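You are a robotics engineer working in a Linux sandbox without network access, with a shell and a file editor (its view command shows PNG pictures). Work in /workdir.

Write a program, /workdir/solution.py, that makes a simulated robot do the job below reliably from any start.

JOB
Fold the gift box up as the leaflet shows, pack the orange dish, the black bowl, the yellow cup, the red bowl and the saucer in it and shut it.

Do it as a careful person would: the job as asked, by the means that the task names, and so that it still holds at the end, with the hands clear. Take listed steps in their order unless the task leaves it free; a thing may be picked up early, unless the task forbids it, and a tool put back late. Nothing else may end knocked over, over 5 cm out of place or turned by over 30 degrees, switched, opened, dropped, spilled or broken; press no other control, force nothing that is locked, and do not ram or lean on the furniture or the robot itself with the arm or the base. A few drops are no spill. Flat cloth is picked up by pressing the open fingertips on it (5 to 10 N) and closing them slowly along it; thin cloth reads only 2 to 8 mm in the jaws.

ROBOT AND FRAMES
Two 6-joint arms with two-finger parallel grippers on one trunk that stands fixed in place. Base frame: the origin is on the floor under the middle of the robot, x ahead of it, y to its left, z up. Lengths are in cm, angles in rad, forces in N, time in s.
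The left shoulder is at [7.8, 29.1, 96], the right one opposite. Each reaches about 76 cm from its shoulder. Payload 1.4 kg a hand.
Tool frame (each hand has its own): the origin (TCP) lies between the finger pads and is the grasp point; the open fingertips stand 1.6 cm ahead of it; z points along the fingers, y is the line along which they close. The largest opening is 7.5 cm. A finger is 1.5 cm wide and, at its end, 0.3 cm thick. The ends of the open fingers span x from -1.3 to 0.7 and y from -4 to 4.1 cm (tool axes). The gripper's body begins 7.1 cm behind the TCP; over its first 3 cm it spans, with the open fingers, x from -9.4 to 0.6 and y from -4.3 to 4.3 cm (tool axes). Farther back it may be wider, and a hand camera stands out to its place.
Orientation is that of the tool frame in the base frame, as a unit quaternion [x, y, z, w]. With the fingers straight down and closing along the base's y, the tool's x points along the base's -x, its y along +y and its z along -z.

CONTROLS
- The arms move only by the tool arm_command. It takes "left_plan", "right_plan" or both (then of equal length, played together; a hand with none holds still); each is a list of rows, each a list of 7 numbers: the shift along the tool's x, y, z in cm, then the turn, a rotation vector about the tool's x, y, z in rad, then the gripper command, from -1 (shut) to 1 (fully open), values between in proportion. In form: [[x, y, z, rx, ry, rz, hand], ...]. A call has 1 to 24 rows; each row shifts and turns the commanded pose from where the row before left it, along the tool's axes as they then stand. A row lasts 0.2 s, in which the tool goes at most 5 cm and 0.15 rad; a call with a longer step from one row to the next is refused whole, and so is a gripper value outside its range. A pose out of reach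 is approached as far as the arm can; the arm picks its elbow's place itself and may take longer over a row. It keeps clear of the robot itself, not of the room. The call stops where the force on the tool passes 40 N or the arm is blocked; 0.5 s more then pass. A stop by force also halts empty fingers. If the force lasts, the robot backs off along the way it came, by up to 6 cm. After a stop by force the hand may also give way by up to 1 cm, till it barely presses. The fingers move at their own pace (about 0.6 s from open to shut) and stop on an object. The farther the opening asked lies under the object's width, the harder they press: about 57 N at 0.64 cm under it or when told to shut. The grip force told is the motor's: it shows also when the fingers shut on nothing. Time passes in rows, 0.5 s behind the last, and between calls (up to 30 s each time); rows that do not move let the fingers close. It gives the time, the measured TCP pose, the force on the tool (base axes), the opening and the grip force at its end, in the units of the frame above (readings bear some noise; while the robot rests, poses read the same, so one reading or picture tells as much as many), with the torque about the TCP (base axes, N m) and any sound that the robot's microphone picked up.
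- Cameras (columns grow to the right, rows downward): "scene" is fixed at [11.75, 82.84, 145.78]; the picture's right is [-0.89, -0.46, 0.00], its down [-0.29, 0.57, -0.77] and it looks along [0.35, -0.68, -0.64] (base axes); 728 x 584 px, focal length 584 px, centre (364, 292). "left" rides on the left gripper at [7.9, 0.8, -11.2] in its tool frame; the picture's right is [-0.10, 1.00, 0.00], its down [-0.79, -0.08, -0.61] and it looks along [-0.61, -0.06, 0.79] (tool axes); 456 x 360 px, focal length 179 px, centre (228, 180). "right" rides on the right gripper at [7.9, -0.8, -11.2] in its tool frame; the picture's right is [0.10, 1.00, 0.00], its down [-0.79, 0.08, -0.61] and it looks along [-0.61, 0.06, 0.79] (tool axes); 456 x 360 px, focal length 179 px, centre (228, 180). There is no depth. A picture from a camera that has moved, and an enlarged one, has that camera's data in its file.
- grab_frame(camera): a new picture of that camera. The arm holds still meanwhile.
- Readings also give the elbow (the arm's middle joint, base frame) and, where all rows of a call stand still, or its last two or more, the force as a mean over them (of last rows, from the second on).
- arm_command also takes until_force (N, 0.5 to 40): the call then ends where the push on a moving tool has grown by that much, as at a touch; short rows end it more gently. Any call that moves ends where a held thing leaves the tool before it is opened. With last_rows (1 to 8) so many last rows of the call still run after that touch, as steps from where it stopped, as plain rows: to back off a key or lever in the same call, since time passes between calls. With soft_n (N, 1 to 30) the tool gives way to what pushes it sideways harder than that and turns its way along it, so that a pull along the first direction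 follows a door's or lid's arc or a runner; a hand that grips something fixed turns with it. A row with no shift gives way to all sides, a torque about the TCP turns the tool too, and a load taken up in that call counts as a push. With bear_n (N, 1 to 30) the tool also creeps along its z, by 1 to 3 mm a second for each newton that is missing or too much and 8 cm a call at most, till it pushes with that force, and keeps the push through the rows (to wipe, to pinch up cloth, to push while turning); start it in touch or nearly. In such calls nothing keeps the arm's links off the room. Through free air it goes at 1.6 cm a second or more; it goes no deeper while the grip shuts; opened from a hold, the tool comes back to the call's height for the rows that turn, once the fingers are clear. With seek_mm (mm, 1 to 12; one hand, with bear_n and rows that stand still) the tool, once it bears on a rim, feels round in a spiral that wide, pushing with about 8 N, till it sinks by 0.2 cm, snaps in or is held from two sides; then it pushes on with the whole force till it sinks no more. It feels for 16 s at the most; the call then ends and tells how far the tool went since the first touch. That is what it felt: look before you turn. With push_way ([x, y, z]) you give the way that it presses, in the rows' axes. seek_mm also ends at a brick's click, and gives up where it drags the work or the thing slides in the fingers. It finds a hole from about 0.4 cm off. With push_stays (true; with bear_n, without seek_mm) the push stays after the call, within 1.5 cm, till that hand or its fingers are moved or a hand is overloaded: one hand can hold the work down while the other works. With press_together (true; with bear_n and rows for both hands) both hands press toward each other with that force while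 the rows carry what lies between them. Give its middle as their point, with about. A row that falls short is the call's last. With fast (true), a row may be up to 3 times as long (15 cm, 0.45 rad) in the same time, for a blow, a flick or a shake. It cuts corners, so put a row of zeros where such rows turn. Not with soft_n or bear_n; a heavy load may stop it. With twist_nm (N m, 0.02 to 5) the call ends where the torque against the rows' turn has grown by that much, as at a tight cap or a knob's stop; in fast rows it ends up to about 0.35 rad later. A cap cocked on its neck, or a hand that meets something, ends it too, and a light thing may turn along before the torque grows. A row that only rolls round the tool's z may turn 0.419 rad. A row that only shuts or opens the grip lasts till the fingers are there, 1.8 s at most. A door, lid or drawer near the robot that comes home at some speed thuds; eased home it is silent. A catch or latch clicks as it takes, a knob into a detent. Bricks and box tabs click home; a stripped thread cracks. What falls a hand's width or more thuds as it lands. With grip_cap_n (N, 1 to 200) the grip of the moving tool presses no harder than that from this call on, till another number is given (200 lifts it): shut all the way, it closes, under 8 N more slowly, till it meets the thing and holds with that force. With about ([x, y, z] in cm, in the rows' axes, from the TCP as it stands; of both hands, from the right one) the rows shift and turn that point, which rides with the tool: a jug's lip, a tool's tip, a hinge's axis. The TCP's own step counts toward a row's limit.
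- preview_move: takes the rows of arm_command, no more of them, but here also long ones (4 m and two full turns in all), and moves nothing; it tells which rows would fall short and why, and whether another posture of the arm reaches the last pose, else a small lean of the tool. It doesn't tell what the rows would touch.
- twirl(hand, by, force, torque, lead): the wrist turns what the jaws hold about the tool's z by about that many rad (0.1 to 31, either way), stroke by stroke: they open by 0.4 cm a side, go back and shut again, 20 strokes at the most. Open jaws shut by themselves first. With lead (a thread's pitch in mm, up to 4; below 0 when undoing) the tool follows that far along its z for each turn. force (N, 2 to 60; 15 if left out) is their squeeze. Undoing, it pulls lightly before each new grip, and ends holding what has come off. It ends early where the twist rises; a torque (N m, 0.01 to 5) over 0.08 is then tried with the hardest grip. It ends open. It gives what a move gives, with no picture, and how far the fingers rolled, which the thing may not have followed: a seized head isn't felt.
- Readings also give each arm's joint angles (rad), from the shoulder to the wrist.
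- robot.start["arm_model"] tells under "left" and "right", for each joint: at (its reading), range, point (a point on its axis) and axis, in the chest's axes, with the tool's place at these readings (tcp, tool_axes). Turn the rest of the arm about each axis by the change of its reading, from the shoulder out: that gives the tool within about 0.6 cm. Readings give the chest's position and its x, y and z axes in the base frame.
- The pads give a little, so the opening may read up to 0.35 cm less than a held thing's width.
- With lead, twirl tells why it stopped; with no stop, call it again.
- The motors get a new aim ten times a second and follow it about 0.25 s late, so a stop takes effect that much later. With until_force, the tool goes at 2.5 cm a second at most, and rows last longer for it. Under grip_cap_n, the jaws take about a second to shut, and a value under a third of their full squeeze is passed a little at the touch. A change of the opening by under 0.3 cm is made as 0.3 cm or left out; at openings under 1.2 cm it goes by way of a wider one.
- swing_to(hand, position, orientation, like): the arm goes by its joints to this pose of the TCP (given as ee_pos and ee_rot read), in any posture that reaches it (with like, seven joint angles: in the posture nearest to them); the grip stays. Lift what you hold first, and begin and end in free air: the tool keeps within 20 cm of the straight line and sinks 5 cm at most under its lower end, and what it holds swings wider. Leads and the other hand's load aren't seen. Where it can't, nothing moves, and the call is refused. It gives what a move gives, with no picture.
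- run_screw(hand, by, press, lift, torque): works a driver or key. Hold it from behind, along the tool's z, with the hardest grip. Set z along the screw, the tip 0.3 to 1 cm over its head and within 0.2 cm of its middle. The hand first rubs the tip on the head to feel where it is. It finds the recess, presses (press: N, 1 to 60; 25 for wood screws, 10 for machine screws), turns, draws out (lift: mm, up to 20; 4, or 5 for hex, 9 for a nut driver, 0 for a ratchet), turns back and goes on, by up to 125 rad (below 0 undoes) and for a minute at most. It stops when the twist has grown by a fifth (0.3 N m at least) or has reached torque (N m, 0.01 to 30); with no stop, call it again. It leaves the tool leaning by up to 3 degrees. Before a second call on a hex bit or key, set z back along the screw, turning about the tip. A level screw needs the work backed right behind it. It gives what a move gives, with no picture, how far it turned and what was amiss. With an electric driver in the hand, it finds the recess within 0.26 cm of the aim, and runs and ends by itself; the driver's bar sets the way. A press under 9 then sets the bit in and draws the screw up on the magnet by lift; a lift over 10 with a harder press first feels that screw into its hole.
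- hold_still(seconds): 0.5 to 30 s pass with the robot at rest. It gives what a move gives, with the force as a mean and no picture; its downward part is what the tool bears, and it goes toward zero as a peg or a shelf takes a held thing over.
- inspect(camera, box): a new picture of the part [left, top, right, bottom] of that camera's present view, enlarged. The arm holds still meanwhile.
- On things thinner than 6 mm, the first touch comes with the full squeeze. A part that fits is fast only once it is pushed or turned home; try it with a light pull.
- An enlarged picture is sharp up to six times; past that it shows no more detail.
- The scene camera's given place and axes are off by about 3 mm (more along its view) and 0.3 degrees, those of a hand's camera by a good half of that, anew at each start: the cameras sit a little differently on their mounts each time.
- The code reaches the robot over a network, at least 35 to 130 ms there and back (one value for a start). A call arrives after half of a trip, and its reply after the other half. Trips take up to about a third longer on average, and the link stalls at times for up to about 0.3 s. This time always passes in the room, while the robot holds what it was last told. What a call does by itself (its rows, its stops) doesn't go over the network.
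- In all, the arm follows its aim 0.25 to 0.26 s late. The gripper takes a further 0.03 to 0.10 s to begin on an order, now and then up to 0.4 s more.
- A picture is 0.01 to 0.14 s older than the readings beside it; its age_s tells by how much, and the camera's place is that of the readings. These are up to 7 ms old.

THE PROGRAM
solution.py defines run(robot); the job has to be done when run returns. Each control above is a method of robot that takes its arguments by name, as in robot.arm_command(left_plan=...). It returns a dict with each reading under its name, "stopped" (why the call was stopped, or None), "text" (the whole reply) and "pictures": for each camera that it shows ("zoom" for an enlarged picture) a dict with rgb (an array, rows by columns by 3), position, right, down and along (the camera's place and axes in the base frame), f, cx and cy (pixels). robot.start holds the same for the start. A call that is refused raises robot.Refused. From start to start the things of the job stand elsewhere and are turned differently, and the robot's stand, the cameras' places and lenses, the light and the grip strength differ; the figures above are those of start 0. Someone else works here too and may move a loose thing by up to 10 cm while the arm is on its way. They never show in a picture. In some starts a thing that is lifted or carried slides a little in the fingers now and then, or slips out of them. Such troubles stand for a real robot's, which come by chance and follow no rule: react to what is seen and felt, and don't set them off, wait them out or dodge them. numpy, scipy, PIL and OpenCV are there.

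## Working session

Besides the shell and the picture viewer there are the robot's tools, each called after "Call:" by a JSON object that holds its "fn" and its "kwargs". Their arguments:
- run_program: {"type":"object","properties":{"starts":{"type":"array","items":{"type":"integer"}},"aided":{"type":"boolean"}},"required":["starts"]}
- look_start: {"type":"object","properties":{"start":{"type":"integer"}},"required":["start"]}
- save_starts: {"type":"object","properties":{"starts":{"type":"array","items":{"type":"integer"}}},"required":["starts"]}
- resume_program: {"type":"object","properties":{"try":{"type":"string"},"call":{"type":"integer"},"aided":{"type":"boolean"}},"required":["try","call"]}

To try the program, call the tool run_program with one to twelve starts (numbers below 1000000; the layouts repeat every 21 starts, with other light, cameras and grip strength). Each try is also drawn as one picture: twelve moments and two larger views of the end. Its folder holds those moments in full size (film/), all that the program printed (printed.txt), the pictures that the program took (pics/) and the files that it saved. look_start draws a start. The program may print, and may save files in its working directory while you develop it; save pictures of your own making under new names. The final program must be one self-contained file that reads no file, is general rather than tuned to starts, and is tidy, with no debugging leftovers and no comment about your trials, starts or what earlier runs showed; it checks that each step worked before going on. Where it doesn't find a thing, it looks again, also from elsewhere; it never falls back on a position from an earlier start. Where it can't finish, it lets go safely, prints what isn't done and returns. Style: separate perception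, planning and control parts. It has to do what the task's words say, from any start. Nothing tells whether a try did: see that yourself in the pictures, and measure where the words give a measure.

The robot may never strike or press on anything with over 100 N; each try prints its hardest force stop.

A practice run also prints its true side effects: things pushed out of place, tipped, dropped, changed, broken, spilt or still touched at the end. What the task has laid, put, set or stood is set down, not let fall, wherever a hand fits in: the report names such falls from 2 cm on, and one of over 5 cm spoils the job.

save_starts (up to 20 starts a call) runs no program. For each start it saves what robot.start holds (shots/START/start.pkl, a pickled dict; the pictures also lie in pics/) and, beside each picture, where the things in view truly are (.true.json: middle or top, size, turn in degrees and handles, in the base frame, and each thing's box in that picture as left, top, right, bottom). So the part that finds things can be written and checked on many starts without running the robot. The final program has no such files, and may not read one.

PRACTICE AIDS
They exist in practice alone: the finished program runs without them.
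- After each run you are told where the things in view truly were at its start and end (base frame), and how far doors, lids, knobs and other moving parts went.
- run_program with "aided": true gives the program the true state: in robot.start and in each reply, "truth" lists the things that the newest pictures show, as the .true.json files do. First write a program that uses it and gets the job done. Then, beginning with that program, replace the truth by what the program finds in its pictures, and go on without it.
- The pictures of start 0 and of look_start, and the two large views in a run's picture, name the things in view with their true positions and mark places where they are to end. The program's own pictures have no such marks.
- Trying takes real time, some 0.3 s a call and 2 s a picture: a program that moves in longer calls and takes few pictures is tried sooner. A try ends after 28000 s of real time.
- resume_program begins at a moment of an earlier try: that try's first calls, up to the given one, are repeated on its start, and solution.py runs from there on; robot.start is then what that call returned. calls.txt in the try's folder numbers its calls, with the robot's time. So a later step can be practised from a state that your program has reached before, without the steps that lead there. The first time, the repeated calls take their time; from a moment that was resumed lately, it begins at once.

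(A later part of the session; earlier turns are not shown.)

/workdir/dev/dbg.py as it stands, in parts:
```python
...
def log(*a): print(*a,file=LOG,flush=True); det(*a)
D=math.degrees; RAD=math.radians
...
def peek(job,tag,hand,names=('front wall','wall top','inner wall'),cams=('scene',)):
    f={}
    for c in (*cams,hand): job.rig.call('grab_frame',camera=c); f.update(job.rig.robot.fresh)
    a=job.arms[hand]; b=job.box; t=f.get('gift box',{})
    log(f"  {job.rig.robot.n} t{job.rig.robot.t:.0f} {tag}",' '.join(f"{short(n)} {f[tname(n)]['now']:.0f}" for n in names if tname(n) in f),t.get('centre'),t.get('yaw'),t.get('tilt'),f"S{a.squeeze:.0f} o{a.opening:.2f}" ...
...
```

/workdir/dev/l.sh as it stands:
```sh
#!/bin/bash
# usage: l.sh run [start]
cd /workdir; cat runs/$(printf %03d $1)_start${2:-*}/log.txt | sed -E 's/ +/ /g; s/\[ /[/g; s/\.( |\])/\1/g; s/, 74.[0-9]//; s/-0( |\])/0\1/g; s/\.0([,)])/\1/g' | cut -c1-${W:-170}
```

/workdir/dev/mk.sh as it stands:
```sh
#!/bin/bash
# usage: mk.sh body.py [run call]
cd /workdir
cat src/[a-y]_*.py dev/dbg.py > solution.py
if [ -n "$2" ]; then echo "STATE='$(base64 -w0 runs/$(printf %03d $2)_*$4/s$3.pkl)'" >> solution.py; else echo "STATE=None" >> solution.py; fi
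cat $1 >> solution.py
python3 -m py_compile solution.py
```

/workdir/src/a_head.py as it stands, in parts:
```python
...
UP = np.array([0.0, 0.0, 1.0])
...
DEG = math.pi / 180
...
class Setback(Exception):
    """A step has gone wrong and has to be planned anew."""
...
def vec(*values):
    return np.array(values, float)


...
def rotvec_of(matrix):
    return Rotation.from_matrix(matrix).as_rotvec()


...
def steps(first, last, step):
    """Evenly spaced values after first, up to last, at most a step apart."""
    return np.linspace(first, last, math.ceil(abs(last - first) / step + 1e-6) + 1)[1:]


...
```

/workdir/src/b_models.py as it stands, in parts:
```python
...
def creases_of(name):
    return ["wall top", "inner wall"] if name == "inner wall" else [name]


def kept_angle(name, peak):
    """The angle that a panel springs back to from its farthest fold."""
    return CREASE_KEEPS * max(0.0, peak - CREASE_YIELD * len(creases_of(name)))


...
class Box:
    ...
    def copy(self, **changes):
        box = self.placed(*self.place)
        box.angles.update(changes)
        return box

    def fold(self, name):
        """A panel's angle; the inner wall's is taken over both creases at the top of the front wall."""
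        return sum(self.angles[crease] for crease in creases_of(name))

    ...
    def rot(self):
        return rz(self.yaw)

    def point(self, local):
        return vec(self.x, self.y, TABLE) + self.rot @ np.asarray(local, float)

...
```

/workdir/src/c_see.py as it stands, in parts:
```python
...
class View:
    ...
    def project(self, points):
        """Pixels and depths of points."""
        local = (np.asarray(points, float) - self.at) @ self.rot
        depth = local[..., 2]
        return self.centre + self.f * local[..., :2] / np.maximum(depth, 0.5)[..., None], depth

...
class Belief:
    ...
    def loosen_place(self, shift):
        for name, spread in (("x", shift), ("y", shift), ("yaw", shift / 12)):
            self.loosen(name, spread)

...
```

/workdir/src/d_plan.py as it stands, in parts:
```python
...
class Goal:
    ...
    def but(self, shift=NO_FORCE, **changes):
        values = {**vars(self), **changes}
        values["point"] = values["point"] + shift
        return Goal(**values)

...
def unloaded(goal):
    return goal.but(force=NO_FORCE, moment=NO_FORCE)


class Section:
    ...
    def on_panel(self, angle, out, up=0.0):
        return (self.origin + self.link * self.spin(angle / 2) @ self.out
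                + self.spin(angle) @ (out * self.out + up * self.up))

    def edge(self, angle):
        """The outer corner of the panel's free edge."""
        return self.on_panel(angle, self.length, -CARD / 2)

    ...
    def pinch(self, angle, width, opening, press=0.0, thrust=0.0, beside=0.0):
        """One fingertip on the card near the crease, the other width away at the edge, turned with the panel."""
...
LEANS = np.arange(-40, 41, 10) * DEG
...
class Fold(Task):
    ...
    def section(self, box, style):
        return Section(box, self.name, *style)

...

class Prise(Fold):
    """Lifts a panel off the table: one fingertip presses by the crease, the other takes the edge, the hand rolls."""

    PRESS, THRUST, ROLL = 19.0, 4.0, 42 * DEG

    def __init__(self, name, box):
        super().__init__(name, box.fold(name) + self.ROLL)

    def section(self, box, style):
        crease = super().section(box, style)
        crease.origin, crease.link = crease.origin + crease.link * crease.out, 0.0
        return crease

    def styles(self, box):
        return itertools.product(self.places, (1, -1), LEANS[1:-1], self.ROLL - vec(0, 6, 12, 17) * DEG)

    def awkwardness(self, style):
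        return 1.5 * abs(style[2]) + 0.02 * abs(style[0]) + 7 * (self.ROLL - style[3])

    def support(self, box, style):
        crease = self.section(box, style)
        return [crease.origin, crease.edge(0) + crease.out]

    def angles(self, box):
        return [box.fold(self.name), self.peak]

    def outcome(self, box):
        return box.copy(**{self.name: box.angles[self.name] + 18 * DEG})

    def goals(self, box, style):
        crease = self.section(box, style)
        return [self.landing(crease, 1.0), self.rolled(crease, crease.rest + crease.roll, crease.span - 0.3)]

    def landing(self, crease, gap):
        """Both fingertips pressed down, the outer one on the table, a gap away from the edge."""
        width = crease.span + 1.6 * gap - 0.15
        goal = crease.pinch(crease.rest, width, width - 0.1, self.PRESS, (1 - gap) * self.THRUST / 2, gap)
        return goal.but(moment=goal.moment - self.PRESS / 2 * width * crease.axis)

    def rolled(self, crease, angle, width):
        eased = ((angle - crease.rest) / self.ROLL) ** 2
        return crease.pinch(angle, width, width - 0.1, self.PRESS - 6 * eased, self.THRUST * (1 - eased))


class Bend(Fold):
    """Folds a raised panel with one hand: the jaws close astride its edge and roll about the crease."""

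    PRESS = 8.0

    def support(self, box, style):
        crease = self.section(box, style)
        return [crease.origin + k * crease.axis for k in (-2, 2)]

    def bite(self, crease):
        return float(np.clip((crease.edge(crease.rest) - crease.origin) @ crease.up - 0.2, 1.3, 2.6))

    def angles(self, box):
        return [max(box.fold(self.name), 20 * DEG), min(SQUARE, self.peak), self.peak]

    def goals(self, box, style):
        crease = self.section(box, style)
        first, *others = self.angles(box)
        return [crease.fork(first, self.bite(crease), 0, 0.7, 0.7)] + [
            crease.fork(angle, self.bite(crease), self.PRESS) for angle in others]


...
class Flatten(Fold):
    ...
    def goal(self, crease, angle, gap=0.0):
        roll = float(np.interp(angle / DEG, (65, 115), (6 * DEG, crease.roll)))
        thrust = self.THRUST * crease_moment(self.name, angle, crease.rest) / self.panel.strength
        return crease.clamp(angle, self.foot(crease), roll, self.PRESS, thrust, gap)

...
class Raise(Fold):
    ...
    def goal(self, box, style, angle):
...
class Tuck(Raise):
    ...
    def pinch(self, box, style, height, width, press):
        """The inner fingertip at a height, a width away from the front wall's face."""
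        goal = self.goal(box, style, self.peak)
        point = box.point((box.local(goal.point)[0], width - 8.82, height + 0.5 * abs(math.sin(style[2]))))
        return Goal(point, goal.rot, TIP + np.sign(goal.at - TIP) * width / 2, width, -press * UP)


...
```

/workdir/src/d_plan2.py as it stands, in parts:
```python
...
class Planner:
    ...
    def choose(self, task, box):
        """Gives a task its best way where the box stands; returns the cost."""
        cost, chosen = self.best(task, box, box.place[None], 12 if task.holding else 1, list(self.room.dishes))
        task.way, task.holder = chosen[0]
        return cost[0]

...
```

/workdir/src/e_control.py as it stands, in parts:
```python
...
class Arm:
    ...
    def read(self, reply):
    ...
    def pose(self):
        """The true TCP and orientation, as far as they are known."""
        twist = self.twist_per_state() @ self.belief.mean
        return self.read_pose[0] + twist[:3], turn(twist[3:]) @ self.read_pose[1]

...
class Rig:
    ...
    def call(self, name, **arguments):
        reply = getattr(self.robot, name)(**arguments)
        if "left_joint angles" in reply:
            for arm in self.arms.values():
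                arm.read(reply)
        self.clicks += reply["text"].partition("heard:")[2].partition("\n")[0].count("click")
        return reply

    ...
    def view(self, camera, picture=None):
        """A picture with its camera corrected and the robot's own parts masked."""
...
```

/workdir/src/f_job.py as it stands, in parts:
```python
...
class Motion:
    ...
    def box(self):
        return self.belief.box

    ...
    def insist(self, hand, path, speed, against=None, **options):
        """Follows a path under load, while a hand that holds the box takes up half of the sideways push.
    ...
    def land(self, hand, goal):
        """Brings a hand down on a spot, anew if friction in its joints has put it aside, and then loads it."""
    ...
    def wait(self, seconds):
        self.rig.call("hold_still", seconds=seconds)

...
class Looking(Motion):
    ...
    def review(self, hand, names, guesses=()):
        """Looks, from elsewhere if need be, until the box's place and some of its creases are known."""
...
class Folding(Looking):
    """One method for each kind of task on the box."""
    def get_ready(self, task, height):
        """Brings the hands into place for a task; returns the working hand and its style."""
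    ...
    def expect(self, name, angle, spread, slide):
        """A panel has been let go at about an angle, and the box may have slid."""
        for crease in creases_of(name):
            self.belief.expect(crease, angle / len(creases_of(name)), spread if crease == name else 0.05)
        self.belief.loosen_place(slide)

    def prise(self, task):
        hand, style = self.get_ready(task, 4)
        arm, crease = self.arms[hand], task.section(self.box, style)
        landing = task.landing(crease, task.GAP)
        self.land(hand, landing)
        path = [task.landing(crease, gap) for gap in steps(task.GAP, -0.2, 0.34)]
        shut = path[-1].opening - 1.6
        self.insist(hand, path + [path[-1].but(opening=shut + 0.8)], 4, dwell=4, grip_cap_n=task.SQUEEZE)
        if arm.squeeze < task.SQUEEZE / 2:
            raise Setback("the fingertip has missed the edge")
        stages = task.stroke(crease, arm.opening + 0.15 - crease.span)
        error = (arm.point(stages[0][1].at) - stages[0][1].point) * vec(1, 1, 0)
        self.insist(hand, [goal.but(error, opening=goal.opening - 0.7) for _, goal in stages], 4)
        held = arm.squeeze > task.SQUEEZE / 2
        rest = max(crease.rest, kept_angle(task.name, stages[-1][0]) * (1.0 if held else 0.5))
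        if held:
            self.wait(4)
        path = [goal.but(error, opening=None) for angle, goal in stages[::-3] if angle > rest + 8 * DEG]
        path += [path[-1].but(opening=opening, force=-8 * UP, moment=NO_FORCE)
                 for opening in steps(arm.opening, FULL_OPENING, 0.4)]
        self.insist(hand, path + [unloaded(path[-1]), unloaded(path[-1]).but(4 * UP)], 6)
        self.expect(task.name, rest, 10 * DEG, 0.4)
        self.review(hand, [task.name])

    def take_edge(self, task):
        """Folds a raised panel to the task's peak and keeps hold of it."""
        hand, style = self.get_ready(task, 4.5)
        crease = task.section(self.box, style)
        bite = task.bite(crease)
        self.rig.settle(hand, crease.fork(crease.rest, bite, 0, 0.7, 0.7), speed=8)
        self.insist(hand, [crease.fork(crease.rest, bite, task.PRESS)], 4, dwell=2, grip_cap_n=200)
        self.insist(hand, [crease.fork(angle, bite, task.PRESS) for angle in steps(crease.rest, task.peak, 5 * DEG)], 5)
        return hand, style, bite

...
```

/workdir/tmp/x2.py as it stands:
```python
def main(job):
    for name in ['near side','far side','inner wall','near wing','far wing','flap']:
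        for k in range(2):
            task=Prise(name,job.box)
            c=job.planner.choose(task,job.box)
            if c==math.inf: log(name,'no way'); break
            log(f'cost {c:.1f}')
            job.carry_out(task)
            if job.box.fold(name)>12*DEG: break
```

Call:
{"fn": "run_program", "kwargs": {"starts": [10], "aided": true}}

```text
start 10: the program ran to its end; ended at 210 s after 103 calls; force stops 0; side effects: none; picture: runs/067_start10/film.png
truly, at the start (base frame, cm): gift box middle [40.1, -16.2, 74.1], turned 5.0 degrees; orange dish middle [41.8, -42.2, 74.9], turned -41.0 degrees; gift box inside top [40.1, -16.0, 74.3], turned 5.0 degrees; black bowl middle [30.1, -39.9, 75.0], turned -173.0 degrees; yellow cup middle [54.6, -53.0, 75.1], turned 9.0 degrees; red bowl middle [59.4, 13.5, 75.0], turned -95.0 degrees; saucer middle [48.7, 35.3, 74.8], turned -85.0 degrees; gift box lid flap middle [37.4, 15.9, 74.1], turned to 0.0 degrees (shut 90.0, open 0.0); gift box left front ear middle [30.4, -28.3, 74.1], turned to -0.0 degrees (shut 90.0, open 0.0); gift box left lid wing middle [28.6, 5.2, 74.1], turned to 0.0 degrees (shut 90.0, open 0.0); gift box lid middle [38.3, 5.7, 74.1], turned to 0.0 degrees (shut 90.0, open 0.0); gift box inner wall middle [41.5, -33.1, 74.1], turned to -0.0 degrees (shut 90.0, open 0.0); gift box right lid wing middle [47.9, 6.8, 74.1], turned to 0.0 degrees (shut 90.0, open 0.0); gift box wall top middle [41.3, -30.3, 74.1], turned to -0.0 degrees (shut 90.0, open 0.0); gift box front wall middle [41.0, -27.4, 74.1], turned to -0.0 degrees (shut 90.0, open 0.0)
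truly, at the end (base frame, cm): gift box middle [38.3, -16.6, 74.2], turned 12.0 degrees; orange dish middle [41.8, -42.2, 74.9], turned -41.0 degrees; gift box inside top [38.3, -16.5, 74.3], turned 12.0 degrees; black bowl middle [30.1, -39.9, 75.0], turned -173.0 degrees; yellow cup middle [54.6, -53.0, 75.1], turned 9.0 degrees; red bowl middle [59.4, 13.5, 75.0], turned -95.0 degrees; saucer middle [48.7, 35.3, 74.8], turned -85.0 degrees; gift box right lid wing middle [43.3, 7.1, 74.2], turned to 0.1 degrees (shut 90.0, open 0.0); gift box lid middle [33.9, 4.8, 74.1], turned to 0.0 degrees (shut 90.0, open 0.0); gift box right back ear middle [46.5, -3.5, 74.2], turned to 0.2 degrees (shut 90.0, open 0.0); gift box lid flap middle [31.8, 14.9, 74.2], turned to 0.3 degrees (shut 90.0, open 0.0); gift box back wall middle [36.0, -5.6, 74.2], turned to -0.0 degrees (shut 90.0, open 0.0); gift box left lid wing middle [24.3, 3.2, 74.2], turned to 0.2 degrees (shut 90.0, open 0.0); gift box right side middle [48.8, -14.5, 74.2], turned to 0.1 degrees (shut 90.0, open 0.0); gift box left back ear middle [25.6, -7.9, 74.2], turned to 0.0 degrees (shut 90.0, open 0.0); gift box left front ear middle [30.1, -29.8, 74.2], turned to 0.0 degrees (shut 90.0, open 0.0)
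truly, parts that move: gift box lid flap turns from 90 (shut) to 0 (open) degrees: 0 at the start, 0 to 0.3 on the way, 0.3 at the end; gift box left front ear turns from 90 (shut) to 0 (open) degrees: -0 at the start, -0 to -0 on the way, 0 at the end; gift box left lid wing turns from 90 (shut) to 0 (open) degrees: 0 at the start, 0 to 0.2 on the way, 0.2 at the end; gift box lid turns from 90 (shut) to 0 (open) degrees: 0 at the start, 0 to 0.1 on the way, 0 at the end; gift box inner wall turns from 90 (shut) to 0 (open) degrees: -0 at the start, -0 to -0 on the way, -0 at the end; gift box right lid wing turns from 90 (shut) to 0 (open) degrees: 0 at the start, 0 to 14.9 on the way, 0.1 at the end; gift box wall top turns from 90 (shut) to 0 (open) degrees: -0 at the start, -0 to -0 on the way, -0 at the end; gift box front wall turns from 90 (shut) to 0 (open) degrees: -0 at the start, -0 to -0 on the way, -0 at the end
```

```bash
cd /workdir; dev/l.sh 67
```

```text
begin 40,-16,5(e0.2) ['orange dish', 'black bowl', 'yellow cup', 'red bowl', 'saucer']
11 Fw b0 c15 t4 p19: tilt -2.2 -3.3 x0.4 S10 o4.35 | S14 o4.30 | S13 o4.27
21 Fw b2 c15 t4 p19: tilt -3.9 -3.8 x0.9 S11 o3.64 | S10 o3.62 | S10 o3.62
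35 Fw b4 c15 t4 p19: tilt -6.4 -4.9 x1.5 S0 o3.18 | S0 o2.82 | S0 o2.81
45 Fw b2 c10 t4 p19: tilt -4.9 -3.8 x0.8 S3 o3.38 | S0 o3.08 | S0 o3.08
55 Fw b2 c15 t0 p19: tilt -4.0 -3.9 x1.1 S9 o3.47 | S0 o2.96 | S0 o2.94
64 Fw b2 c12 t2 p14: tilt -4.5 -4.1 x0.8 S12 o3.33 | S0 o3.09 | S0 o3.08
74 Fw b4 c12 t2 p14: tilt -6.6 -4.8 x1.4 S1 o3.25 | S0 o2.81 | S0 o2.81
87 Fw b0 c10 t0 p19: tilt -3.2 -3.3 x0.5 S6 o4.22 | S12 o3.89 | S12 o3.89
100 Fw b0 c15 t4 p19: tilt -2.7 -3.1 x0.4 S10 o4.35 | S14 o4.30 | S13 o4.28
38,-17,12(e0.2) Fw 0/0
Traceback (most recent call last):
 File "solution.py", line 3138, in run
 main(JOB)
 ~~~~^^^^^
 File "solution.py", line 3166, in main
 hand,style=job.get_ready(task,4)
 ~~~~~~~~~~~~~^^^^^^^^
 File "solution.py", line 2631, in get_ready
 planned, hand, style = self.box, task.way.hand, task.way.style
 ^^^^^^^^^^^^^
AttributeError: 'NoneType' object has no attribute 'hand'

end 103 t210 wall 172
```

```bash
cd /workdir; cat > tmp/x3.py <<'E'
SH=[]
def zoom(self,hand,p):
    row=[]
    for cam,r in ((hand,3.2),('scene',4.5)):
        v=self.rig.view(cam,self.rig.scene_picture) if cam=='scene' else self.rig.view(hand)
        px,d=v.project(p); h=r*v.f/d; H,W=v.hidden.shape; half=vec(h*W/H,h)*.7
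        z=self.rig.call('inspect',camera=cam,box=[int(x) for x in (*(px-half),*(px+half))])['pictures']['zoom']['rgb']
        row.append(cv2.resize(np.asarray(z),(380,300),interpolation=cv2.INTER_AREA))
    SH.append(np.vstack(row)); cv2.imwrite('z.png',np.vstack([np.hstack((SH+[0*SH[0]]*3)[i:i+4]) for i in range(0,len(SH),4)])[...,::-1])
def trial(self,task,hand,style,cap,thrust,press):
    task.PRESS=press; task.THRUST=thrust
    arm, crease = self.arms[hand], task.section(self.box, style)
    crease.rest=0.0
    names=creases_of(task.name); b=self.box
    def tilt(): return D(rotvec_of(arm.pose()[1]@crease.upright.T)@crease.axis)
    self.land(hand, task.landing(crease, 1.0))
    width = crease.span - 0.15
    path = [task.landing(crease, gap) for gap in (0.7, 0.35, 0.0)]
    last=path[-1]; path += [last.but(opening=width-0.9)]
    self.insist(hand, path, 4, grip_cap_n=cap,dwell=4)
    zoom(self,hand,crease.on_panel(0,3))
    for a0,a1 in itertools.pairwise((0,8,14,18,22,28,35,42)):
        self.insist(hand, [task.rolled(crease, a, width).but(opening=width-1.2) for a in steps(a0*DEG,a1*DEG,2*DEG)], 4)
        zoom(self,hand,crease.on_panel(0,3))
        peek(self,f'a{a1} tilt {tilt():.1f} {np.degrees(b.rot.T@rotvec_of(arm.pose()[1]@arm.goal.rot.T)).round(1)}',hand,names,())
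        if arm.squeeze<1: break
def main(job):
    for name in ('far wing',):
        task=Prise(name,job.box); job.planner.choose(task,job.box)
        hand,style=job.get_ready(task,4)
        trial(job,task,hand,style,15,4,19)
E
dev/mk.sh tmp/x3.py
```

```text
(no output)
```

Call:
{"fn": "run_program", "kwargs": {"starts": [10], "aided": true}}

```text
start 10: the program ran to its end; ended at 29 s after 30 calls; force stops 0; side effects: market lid is still touched; picture: runs/068_start10/film.png
truly, at the start (base frame, cm): gift box middle [40.1, -16.2, 74.1], turned 5.0 degrees; orange dish middle [41.8, -42.2, 74.9], turned -41.0 degrees; gift box inside top [40.1, -16.0, 74.3], turned 5.0 degrees; black bowl middle [30.1, -39.9, 75.0], turned -173.0 degrees; yellow cup middle [54.6, -53.0, 75.1], turned 9.0 degrees; red bowl middle [59.4, 13.5, 75.0], turned -95.0 degrees; saucer middle [48.7, 35.3, 74.8], turned -85.0 degrees; gift box lid flap middle [37.4, 15.9, 74.1], turned to 0.0 degrees (shut 90.0, open 0.0); gift box left front ear middle [30.4, -28.3, 74.1], turned to -0.0 degrees (shut 90.0, open 0.0); gift box left lid wing middle [28.6, 5.2, 74.1], turned to 0.0 degrees (shut 90.0, open 0.0); gift box lid middle [38.3, 5.7, 74.1], turned to 0.0 degrees (shut 90.0, open 0.0); gift box inner wall middle [41.5, -33.1, 74.1], turned to -0.0 degrees (shut 90.0, open 0.0); gift box right lid wing middle [47.9, 6.8, 74.1], turned to 0.0 degrees (shut 90.0, open 0.0); gift box wall top middle [41.3, -30.3, 74.1], turned to -0.0 degrees (shut 90.0, open 0.0); gift box front wall middle [41.0, -27.4, 74.1], turned to -0.0 degrees (shut 90.0, open 0.0)
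truly, at the end (base frame, cm): gift box middle [40.2, -16.1, 74.2], turned 4.0 degrees; orange dish middle [41.8, -42.2, 74.9], turned -41.0 degrees; gift box inside top [40.2, -16.0, 74.3], turned 4.0 degrees; black bowl middle [30.1, -39.9, 75.0], turned -173.0 degrees; yellow cup middle [54.6, -53.0, 75.1], turned 9.0 degrees; red bowl middle [59.4, 13.5, 75.0], turned -95.0 degrees; saucer middle [48.7, 35.3, 74.8], turned -85.0 degrees; gift box right lid wing middle [48.1, 6.8, 74.3], turned to 4.9 degrees (shut 90.0, open 0.0); gift box lid middle [38.5, 5.7, 74.1], turned to 0.1 degrees (shut 90.0, open 0.0); gift box right back ear middle [50.0, -4.2, 74.2], turned to 0.0 degrees (shut 90.0, open 0.0); gift box lid flap middle [37.7, 15.9, 74.2], turned to 0.2 degrees (shut 90.0, open 0.0); gift box back wall middle [39.3, -4.9, 74.2], turned to -0.1 degrees (shut 90.0, open 0.0); gift box left lid wing middle [28.8, 5.3, 74.2], turned to 0.1 degrees (shut 90.0, open 0.0); gift box left back ear middle [28.7, -5.8, 74.2], turned to -0.0 degrees (shut 90.0, open 0.0); gift box right side middle [50.9, -15.3, 74.2], turned to 0.1 degrees (shut 90.0, open 0.0); gift box left side middle [29.5, -17.0, 74.2], turned to -0.0 degrees (shut 90.0, open 0.0)
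truly, parts that move: gift box lid flap turns from 90 (shut) to 0 (open) degrees: 0 at the start, 0 to 0.2 on the way, 0.2 at the end; gift box left front ear turns from 90 (shut) to 0 (open) degrees: -0 at the start, -0 to -0 on the way, 0 at the end; gift box left lid wing turns from 90 (shut) to 0 (open) degrees: 0 at the start, 0 to 0.1 on the way, 0.1 at the end; gift box lid turns from 90 (shut) to 0 (open) degrees: 0 at the start, 0 to 0.1 on the way, 0.1 at the end; gift box inner wall turns from 90 (shut) to 0 (open) degrees: -0 at the start, -0 to -0 on the way, -0 at the end; gift box right lid wing turns from 90 (shut) to 0 (open) degrees: 0 at the start, 0 to 18.1 on the way, 4.9 at the end; gift box wall top turns from 90 (shut) to 0 (open) degrees: -0 at the start, -0 to -0 on the way, -0 at the end; gift box front wall turns from 90 (shut) to 0 (open) degrees: -0 at the start, -0 to -0 on the way, -0 at the end
```

```bash
cd /workdir; dev/l.sh 68
```

```text
begin 40,-16,5(e0.2) ['orange dish', 'black bowl', 'yellow cup', 'red bowl', 'saucer']
 15 t23 a8 tilt 3.6 [-0.8 0.3 -0.4] Fw 8 [40.3, -16.1] 4.0 0 S11 o4.49 [8.1 23.2 0.2] [7.8 23.4 0.3] [-4 0 -21]
 20 t25 a14 tilt 9.9 [-1.1 0 -0.4] Fw 14 [40.3, -16.1] 4.0 0 S10 o4.45 [8.1 23.1 0.2] [7.8 23.4 0.3] [-3 0 -17]
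 25 t26 a18 tilt 13.9 [-1.1 -0.1 -0.6] Fw 18 [40.3, -16.1] 4.0 0 S10 o4.32 [8.2 23.1 0.3] [7.8 23.4 0.3] [-3 0 -17]
 30 t29 a22 tilt 17.8 [-1.2 0.1 -0.4] Fw 5 [40.2, -16.1] 4.0 0 S0 o2.98 [7.7 23 0.2] [7.8 23.4 0.3] [-3 0 -15]
end 30 t29 wall 35
```

View /workdir/runs/068_start10/z.png

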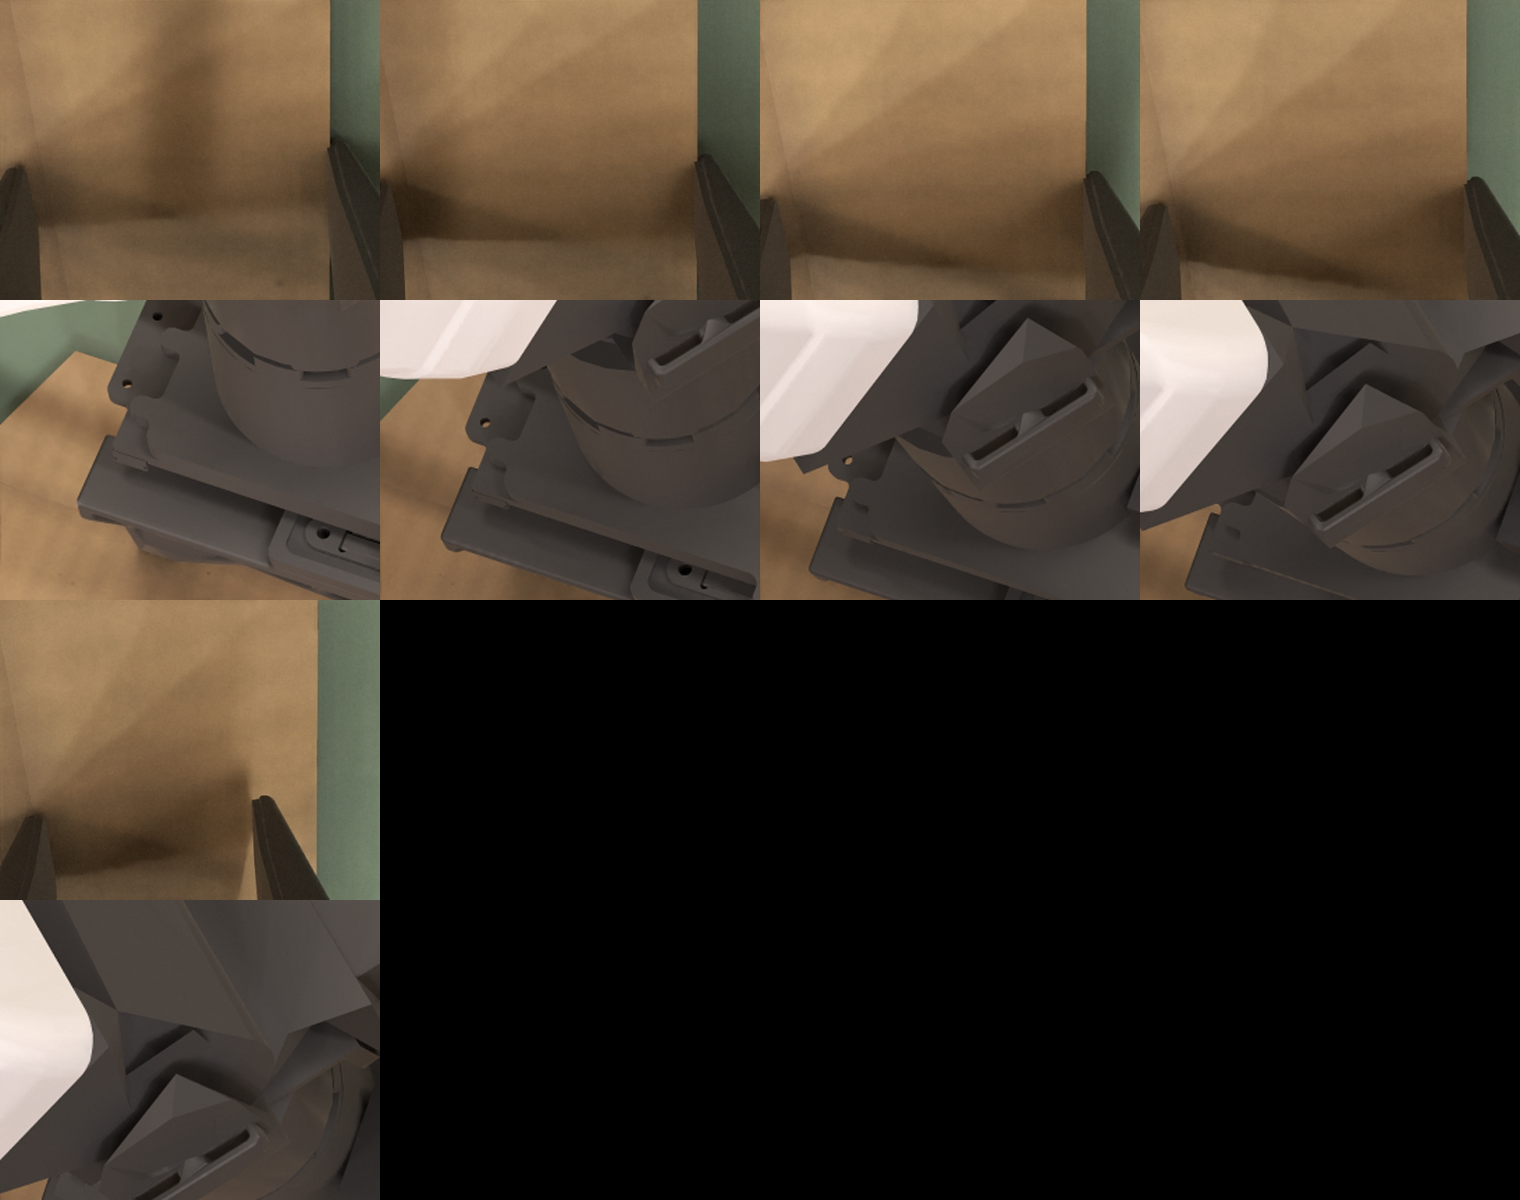

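```bash
cd /workdir; python3 - <<'E'
p='src/d_plan.py'; s=open(p).read()
def part(s,a,b): i=s.index(a); return i,s.index(b,i)
i,j=part(s,"class Prise(Fold):","class Bend(Fold):")
s=s[:i]+'''class Prise(Fold):
    """Lifts a panel off the table: one fingertip catches in the crease, the other takes the edge, the hand rolls."""

    PRESS, THRUST, SQUEEZE, ROLL = 19.0, 4.0, 16.0, 44 * DEG
    SEAT = 0.4          # the jaws read this much less than the panel's span when they have caught it

    def __init__(self, name, box):
        super().__init__(name, box.fold(name) + self.ROLL)

    def section(self, box, style):
        crease = super().section(box, style)
        crease.origin, crease.link = crease.origin + crease.link * crease.out, 0.0
        return crease

    def styles(self, box):
        return itertools.product(self.places, (1, -1), LEANS[2:-2], self.ROLL - vec(0, 6, 12, 18) * DEG)

    def awkwardness(self, style):
        return 3 * abs(style[2]) + 0.02 * abs(style[0]) + 7 * (self.ROLL - style[3])

    def support(self, box, style):
        crease = self.section(box, style)
        return [crease.origin, crease.edge(0) + crease.out]

    def angles(self, box):
        return [box.fold(self.name), self.peak]

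    def outcome(self, box):
        return box.copy(**{self.name: box.angles[self.name] + 18 * DEG})

    def goals(self, box, style):
        crease = self.section(box, style)
        return [self.landing(crease, 1.0), self.rolled(crease, crease.rest + crease.roll)]

    def landing(self, crease, gap, share=0.35):
        """Both fingertips pressed down; the outer one bears a share of it, on the table a gap away from the edge."""
        width = crease.span + 1.6 * gap - 0.15
        goal = crease.pinch(crease.rest, width, width - 0.1, self.PRESS, (1 - gap) * self.THRUST / 2, gap)
        return goal.but(moment=goal.moment - share * self.PRESS * width * crease.axis)

    def rolled(self, crease, angle):
        eased = ((angle - crease.rest) / self.ROLL) ** 2
        return crease.pinch(angle, crease.span - 0.25, crease.span - 1.2, self.PRESS - 5 * eased, self.THRUST * (1 - eased))


'''+s[j:]
open(p,'w').write(s)
p='src/f_job.py'; s=open(p).read()
i,j=part(s,"    def prise(self, task):","    def take_edge(self")
s=s[:i]+'''    def catch(self, task, hand, style):
        """Closes the jaws on a lying panel till they hold it between its crease and its edge."""
        arm = self.arms[hand]
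        for share in (0.35, 0.15, 0.5):
            crease = task.section(self.box, style)
            seated = crease.span - task.SEAT
            self.land(hand, task.landing(crease, 1.0, share))
            path = [task.landing(crease, gap, share) for gap in (0.75, 0.5, 0.25, 0.0)]
            self.insist(hand, path + [path[-1].but(opening=seated - 0.33)], 4, dwell=3, grip_cap_n=200)
            if arm.squeeze > 8 and arm.opening > seated - 0.2:
                return crease
            path = [path[-1].but(opening=seated + gap, force=-6 * UP) for gap in (0.4, 0.8, 1.3)]
            self.insist(hand, path + [unloaded(path[-1]).but(3 * UP)], 6)
            self.belief.loosen_place(0.4)
            self.review(hand, [])
        raise Setback("the fingertips don't catch")

    def prise(self, task):
        hand, style = self.get_ready(task, 4)
        arm, crease = self.arms[hand], self.catch(task, hand, style)
        first, angle, peak = task.rolled(crease, crease.rest), crease.rest, crease.rest + crease.roll
        error = arm.point(first.at) - first.point
        while arm.squeeze > 1.5 and angle < peak:
            angles = steps(angle, min(angle + 23 * DEG, peak), 1.5 * DEG)
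            self.insist(hand, [task.rolled(crease, a).but(error) for a in angles], 4, grip_cap_n=task.SQUEEZE)
            angle = angles[-1]
        if arm.squeeze > 1.5:
            self.wait(4)
        rest = max(crease.rest, kept_angle(task.name, angle))
        path = [task.rolled(crease, a).but(error, force=-10 * UP) for a in steps(angle, rest + 5 * DEG, 4 * DEG)]
        path += [path[-1].but(opening=crease.span + gap, force=-6 * UP) for gap in (-0.2, 0.2, 0.6, 1.2)]
        self.insist(hand, path + [unloaded(path[-1]).but(4 * UP)], 6)
        self.expect(task.name, 0.8 * rest, 10 * DEG, 0.4)
        self.review(hand, [task.name])

'''+s[j:]
open(p,'w').write(s)
E
sed -i 's/for k in range(2)/for k in range(1)/; s/log(f.cost {c:.1f}.)/pass/' tmp/x2.py; cat >> tmp/x2.py <<'E'
_catch=Folding.catch
def catch(self,task,hand,style):
    n=self.rig.robot.n; c=_catch(self,task,hand,style); a=self.arms[hand]; log(f'   caught {self.rig.robot.n-n} calls S{a.squeeze:.0f} {a.opening-c.span:.2f}'); return c
Folding.catch=catch
E
dev/mk.sh tmp/x2.py
```

```text
(no output)
```

Call:
{"fn": "run_program", "kwargs": {"starts": [1,10,16], "aided": true}}

```text
start 1: the program ran to its end; ended at 146 s after 80 calls; force stops 1, the hardest at 40 N; side effects: none; picture: runs/069_start1/film.png
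truly, at the start (base frame, cm): gift box middle [46.9, 8.1, 74.1], turned -1.0 degrees; orange dish middle [35.5, -24.7, 74.9], turned -146.0 degrees; gift box inside top [46.9, 8.3, 74.3], turned -1.0 degrees; black bowl middle [45.4, -35.2, 75.0], turned -136.0 degrees; yellow cup middle [57.2, -22.0, 75.1], turned -6.0 degrees; red bowl middle [43.4, 53.2, 75.0], turned -4.0 degrees; saucer middle [29.4, 41.1, 74.8], turned 9.0 degrees; gift box left back ear middle [36.4, 19.5, 74.1], turned to 0.0 degrees (shut 90.0, open 0.0); gift box left side middle [36.2, 8.4, 74.1], turned to -0.0 degrees (shut 90.0, open 0.0); gift box left lid wing middle [37.7, 30.6, 74.1], turned to 0.0 degrees (shut 90.0, open 0.0); gift box back wall middle [47.1, 19.4, 74.1], turned to -0.0 degrees (shut 90.0, open 0.0); gift box left front ear middle [35.9, -2.9, 74.1], turned to -0.0 degrees (shut 90.0, open 0.0); gift box lid middle [47.4, 30.1, 74.1], turned to 0.0 degrees (shut 90.0, open 0.0); gift box front wall middle [46.6, -3.1, 74.1], turned to -0.0 degrees (shut 90.0, open 0.0); gift box wall top middle [46.6, -6.0, 74.1], turned to -0.0 degrees (shut 90.0, open 0.0); gift box right back ear middle [57.8, 19.1, 74.1], turned to 0.0 degrees (shut 90.0, open 0.0)
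truly, at the end (base frame, cm): gift box middle [46.9, 8.7, 74.2], turned -2.0 degrees; orange dish middle [35.5, -24.7, 74.9], turned -146.0 degrees; gift box inside top [46.9, 8.9, 74.3], turned -2.0 degrees; black bowl middle [45.4, -35.2, 75.0], turned -136.0 degrees; yellow cup middle [57.2, -22.0, 75.1], turned -6.0 degrees; red bowl middle [43.4, 53.2, 75.0], turned -4.0 degrees; saucer middle [29.4, 41.1, 74.8], turned 9.0 degrees; gift box lid flap middle [48.0, 40.9, 74.1], turned to 0.0 degrees (shut 90.0, open 0.0); gift box lid middle [47.6, 30.6, 74.2], turned to -0.0 degrees (shut 90.0, open 0.0); gift box left lid wing middle [38.0, 31.3, 74.2], turned to 0.2 degrees (shut 90.0, open 0.0); gift box right lid wing middle [57.3, 30.6, 74.2], turned to 0.1 degrees (shut 90.0, open 0.0); gift box back wall middle [47.3, 19.9, 74.2], turned to 0.0 degrees (shut 90.0, open 0.0); gift box left back ear middle [36.6, 20.2, 74.7], turned to 0.2 degrees (shut 90.0, open 0.0); gift box right back ear middle [58.0, 19.5, 74.2], turned to 0.2 degrees (shut 90.0, open 0.0); gift box left side middle [36.2, 9.1, 74.7], turned to 11.5 degrees (shut 90.0, open 0.0); gift box right side middle [57.6, 8.4, 74.2], turned to 0.1 degrees (shut 90.0, open 0.0)
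truly, parts that move: gift box left back ear turns from 90 (shut) to 0 (open) degrees: 0 at the start, 0 to 0.4 on the way, 0.2 at the end; gift box left side turns from 90 (shut) to 0 (open) degrees: -0 at the start, -0 to 31.3 on the way, 11.5 at the end; gift box left lid wing turns from 90 (shut) to 0 (open) degrees: 0 at the start, 0 to 0.5 on the way, 0.2 at the end; gift box back wall turns from 90 (shut) to 0 (open) degrees: -0 at the start, -0.3 to 0.2 on the way, 0 at the end; gift box left front ear turns from 90 (shut) to 0 (open) degrees: -0 at the start, -0.1 to -0 on the way, -0.1 at the end; gift box lid turns from 90 (shut) to 0 (open) degrees: 0 at the start, -0.3 to 0.3 on the way, -0 at the end; gift box front wall turns from 90 (shut) to 0 (open) degrees: -0 at the start, -1 to 0.4 on the way, -1 at the end; gift box wall top turns from 90 (shut) to 0 (open) degrees: -0 at the start, -1.5 to 3.2 on the way, -1.5 at the end

start 10: the program ran to its end; ended at 199 s after 105 calls; force stops 0; side effects: none; picture: runs/069_start10/film.png
truly, at the start (base frame, cm): gift box middle [40.1, -16.2, 74.1], turned 5.0 degrees; orange dish middle [41.8, -42.2, 74.9], turned -41.0 degrees; gift box inside top [40.1, -16.0, 74.3], turned 5.0 degrees; black bowl middle [30.1, -39.9, 75.0], turned -173.0 degrees; yellow cup middle [54.6, -53.0, 75.1], turned 9.0 degrees; red bowl middle [59.4, 13.5, 75.0], turned -95.0 degrees; saucer middle [48.7, 35.3, 74.8], turned -85.0 degrees; gift box lid flap middle [37.4, 15.9, 74.1], turned to 0.0 degrees (shut 90.0, open 0.0); gift box left front ear middle [30.4, -28.3, 74.1], turned to -0.0 degrees (shut 90.0, open 0.0); gift box left lid wing middle [28.6, 5.2, 74.1], turned to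 0.0 degrees (shut 90.0, open 0.0); gift box lid middle [38.3, 5.7, 74.1], turned to 0.0 degrees (shut 90.0, open 0.0); gift box inner wall middle [41.5, -33.1, 74.1], turned to -0.0 degrees (shut 90.0, open 0.0); gift box right lid wing middle [47.9, 6.8, 74.1], turned to 0.0 degrees (shut 90.0, open 0.0); gift box wall top middle [41.3, -30.3, 74.1], turned to -0.0 degrees (shut 90.0, open 0.0); gift box front wall middle [41.0, -27.4, 74.1], turned to -0.0 degrees (shut 90.0, open 0.0)
truly, at the end (base frame, cm): gift box middle [39.4, -16.2, 74.2], turned 6.0 degrees; orange dish middle [41.8, -42.2, 74.9], turned -41.0 degrees; gift box inside top [39.4, -16.0, 74.3], turned 6.0 degrees; black bowl middle [30.1, -39.9, 75.0], turned -173.0 degrees; yellow cup middle [54.6, -53.0, 75.1], turned 9.0 degrees; red bowl middle [59.4, 13.5, 75.0], turned -95.0 degrees; saucer middle [48.7, 35.3, 74.8], turned -85.0 degrees; gift box lid flap middle [35.8, 15.8, 74.3], turned to 3.8 degrees (shut 90.0, open 0.0); gift box lid middle [36.9, 5.6, 74.2], turned to -0.0 degrees (shut 90.0, open 0.0); gift box left lid wing middle [27.4, 4.9, 74.8], turned to 17.9 degrees (shut 90.0, open 0.0); gift box right lid wing middle [46.4, 7.0, 74.7], turned to 16.8 degrees (shut 90.0, open 0.0); gift box back wall middle [38.1, -5.0, 74.2], turned to 0.0 degrees (shut 90.0, open 0.0); gift box left back ear middle [27.5, -6.2, 74.2], turned to 0.2 degrees (shut 90.0, open 0.0); gift box right back ear middle [48.6, -3.9, 75.1], turned to 0.1 degrees (shut 90.0, open 0.0); gift box left front ear middle [30.0, -28.5, 74.2], turned to 0.1 degrees (shut 90.0, open 0.0); gift box inner wall middle [41.2, -33.0, 74.7], turned to 14.4 degrees (shut 90.0, open 0.0)
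truly, parts that move: gift box lid flap turns from 90 (shut) to 0 (open) degrees: 0 at the start, 0 to 21.2 on the way, 3.8 at the end; gift box left front ear turns from 90 (shut) to 0 (open) degrees: -0 at the start, -0 to 0.2 on the way, 0.1 at the end; gift box left lid wing turns from 90 (shut) to 0 (open) degrees: 0 at the start, 0 to 41.5 on the way, 17.9 at the end; gift box lid turns from 90 (shut) to 0 (open) degrees: 0 at the start, -0.1 to 0.2 on the way, -0 at the end; gift box inner wall turns from 90 (shut) to 0 (open) degrees: -0 at the start, -0.1 to 38.4 on the way, 14.4 at the end; gift box right lid wing turns from 90 (shut) to 0 (open) degrees: 0 at the start, 0 to 41.5 on the way, 16.8 at the end; gift box wall top turns from 90 (shut) to 0 (open) degrees: -0 at the start, -1.5 to 5 on the way, -1.5 at the end; gift box front wall turns from 90 (shut) to 0 (open) degrees: -0 at the start, -0.8 to 0.6 on the way, -0.8 at the end

start 16: the program ran to its end; ended at 207 s after 99 calls; force stops 0; side effects: none; picture: runs/069_start16/film.png
truly, at the start (base frame, cm): gift box middle [41.8, -14.6, 74.1], turned -4.0 degrees; orange dish middle [28.5, -40.2, 74.9], turned -94.0 degrees; gift box inside top [41.8, -14.5, 74.3], turned -4.0 degrees; black bowl middle [37.1, -46.5, 75.0], turned -145.0 degrees; yellow cup middle [53.4, -38.6, 75.1], turned 91.0 degrees; red bowl middle [23.5, 6.7, 75.0], turned -155.0 degrees; saucer middle [53.0, 27.8, 74.8], turned 16.0 degrees; gift box left back ear middle [31.8, -2.8, 74.1], turned to 0.0 degrees (shut 90.0, open 0.0); gift box left lid wing middle [33.5, 8.2, 74.1], turned to 0.0 degrees (shut 90.0, open 0.0); gift box back wall middle [42.5, -3.4, 74.1], turned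 to -0.0 degrees (shut 90.0, open 0.0); gift box left side middle [31.1, -14.0, 74.1], turned to -0.0 degrees (shut 90.0, open 0.0); gift box left front ear middle [30.5, -25.2, 74.1], turned to -0.0 degrees (shut 90.0, open 0.0); gift box lid middle [43.2, 7.2, 74.1], turned to 0.0 degrees (shut 90.0, open 0.0); gift box wall top middle [41.0, -28.7, 74.1], turned to -0.0 degrees (shut 90.0, open 0.0); gift box front wall middle [41.1, -25.9, 74.1], turned to -0.0 degrees (shut 90.0, open 0.0); gift box inner wall middle [40.8, -31.6, 74.1], turned to -0.0 degrees (shut 90.0, open 0.0)
truly, at the end (base frame, cm): gift box middle [41.7, -13.7, 74.1], turned -4.0 degrees; orange dish middle [28.5, -40.2, 74.9], turned -94.0 degrees; gift box inside top [41.7, -13.5, 74.3], turned -4.0 degrees; black bowl middle [37.1, -46.5, 75.0], turned -145.0 degrees; yellow cup middle [53.4, -38.6, 75.1], turned 91.0 degrees; red bowl middle [23.5, 6.7, 75.0], turned -155.0 degrees; saucer middle [53.0, 27.8, 74.8], turned 16.0 degrees; gift box lid flap middle [44.0, 18.3, 74.9], turned to 20.4 degrees (shut 90.0, open 0.0); gift box lid middle [43.2, 8.2, 74.1], turned to -0.0 degrees (shut 90.0, open 0.0); gift box left lid wing middle [33.7, 9.2, 74.7], turned to 16.0 degrees (shut 90.0, open 0.0); gift box right lid wing middle [52.8, 7.8, 74.8], turned to 17.8 degrees (shut 90.0, open 0.0); gift box back wall middle [42.5, -2.5, 74.1], turned to 0.0 degrees (shut 90.0, open 0.0); gift box left back ear middle [32.0, -1.8, 75.0], turned to -0.1 degrees (shut 90.0, open 0.0); gift box right back ear middle [53.0, -3.3, 75.0], turned to 0.1 degrees (shut 90.0, open 0.0); gift box inner wall middle [40.5, -30.5, 74.8], turned to 15.3 degrees (shut 90.0, open 0.0); gift box left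 front ear middle [30.4, -24.2, 75.0], turned to 0.3 degrees (shut 90.0, open 0.0)
truly, parts that move: gift box left back ear turns from 90 (shut) to 0 (open) degrees: 0 at the start, -0.1 to 0 on the way, -0.1 at the end; gift box left lid wing turns from 90 (shut) to 0 (open) degrees: 0 at the start, 0 to 41.5 on the way, 16 at the end; gift box back wall turns from 90 (shut) to 0 (open) degrees: -0 at the start, -0.2 to 0.1 on the way, 0 at the end; gift box left side turns from 90 (shut) to 0 (open) degrees: -0 at the start, -0 to 43.9 on the way, 20 at the end; gift box left front ear turns from 90 (shut) to 0 (open) degrees: -0 at the start, -0 to 0.5 on the way, 0.3 at the end; gift box lid turns from 90 (shut) to 0 (open) degrees: 0 at the start, -0.1 to 0.3 on the way, -0 at the end; gift box wall top turns from 90 (shut) to 0 (open) degrees: -0 at the start, -1.5 to 3.8 on the way, -1.5 at the end; gift box front wall turns from 90 (shut) to 0 (open) degrees: -0 at the start, -0.9 to 0.3 on the way, -0.9 at the end
```

```bash
cd /workdir; dev/l.sh 69
```

```text
begin 47,8,-1(e0.3) ['orange dish', 'black bowl', 'yellow cup', 'red bowl', 'saucer']
 caught 5 calls S15 -0.43
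0 Prise ns l(5.8,1,0,0.6) 30s 47,8,-1(e0.5) ns 13±3/11 
far side no way
 caught 22 calls S9 -0.60
12 Prise iw r(0,1,0.3,0.7) 58s 47,9,-2(e0.1) iw 5±3/12 
 ! prise the near wing: the fingertips don't catch
45 Prise nw l(1.4,1,0,0.7) 45s 47,9,-2(e0.1) nw -1±3/0 
far wing no way
 78 STOP row 5 (left hand): the force on the tool passed its
 l dev [-1.7 -2.1 -6.2] 6.8 0.09 W3 5 8
72 Prise flap l(0,-1,0,0.8) 14s 47,9,-2(e0.1) flap -0±3/0 
end 80 t146 wall 113
begin 40,-16,5(e0.2) ['orange dish', 'black bowl', 'yellow cup', 'red bowl', 'saucer']
 ! prise the near side: the fingertips don't catch
0 Prise ns r(0,1,0,0.8) 49s 40,-16,6(e0.3) ns -0±3/0 
 caught 6 calls S15 -0.51
32 Prise fs r(0,1,0,0.8) 30s 40,-16,5(e0.1) fs 21±2/21 
 caught 4 calls S10 -0.55
46 Prise iw r(0,1,0,0.8) 32s 40,-16,6(e0.2) iw 5±3/14 
 caught 10 calls S11 -0.53
62 Prise nw l(3.2,1,0,0.8) 38s 39,-16,6(e0.2) nw 20±3/18 
 caught 4 calls S11 -0.54
80 Prise Fw l(0.4,-1,0,0.8) 29s 39,-16,7(e0.1) Fw 16/17 
 caught 5 calls S9 -0.59
94 Prise flap l(-3.5,-1,0,0.8) 21s 39,-16,6(e0.2) iw 5±3/14 flap 6±2/4 
end 105 t199 wall 155
begin 42,-15,-4(e0.6) ['orange dish', 'black bowl', 'yellow cup', 'saucer']
 caught 9 calls S13 -0.44
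0 Prise ns r(-5.8,1,0,0.8) 40s 42,-15,-4(e0.7) ns 21±3/20 
 caught 6 calls S16 -0.41
17 Prise fs r(0,-1,0,0.8) 27s 42,-15,-4(e0.7) fs 19±3/20 
 caught 5 calls S22 -0.35
30 Prise iw r(0,1,0,0.8) 33s 42,-15,-4(e0.5) iw 7±3/15 
 caught 10 calls S9 -0.58
47 Prise nw l(3.2,-1,0.2,0.8) 40s 42,-15,-4(e0.4) iw 7±3/15 nw 15/16 
 caught 12 calls S9 -0.55
66 Prise Fw l(-1.4,1,-0.2,0.8) 38s 42,-14,-4(e0.4) Fw 16±3/18 
 caught 6 calls S14 -0.50
86 Prise flap l(-3.5,-1,0,0.8) 28s 42,-14,-4(e0.4) iw 8±3/15 flap 21±2/20 
end 99 t207 wall 165
```

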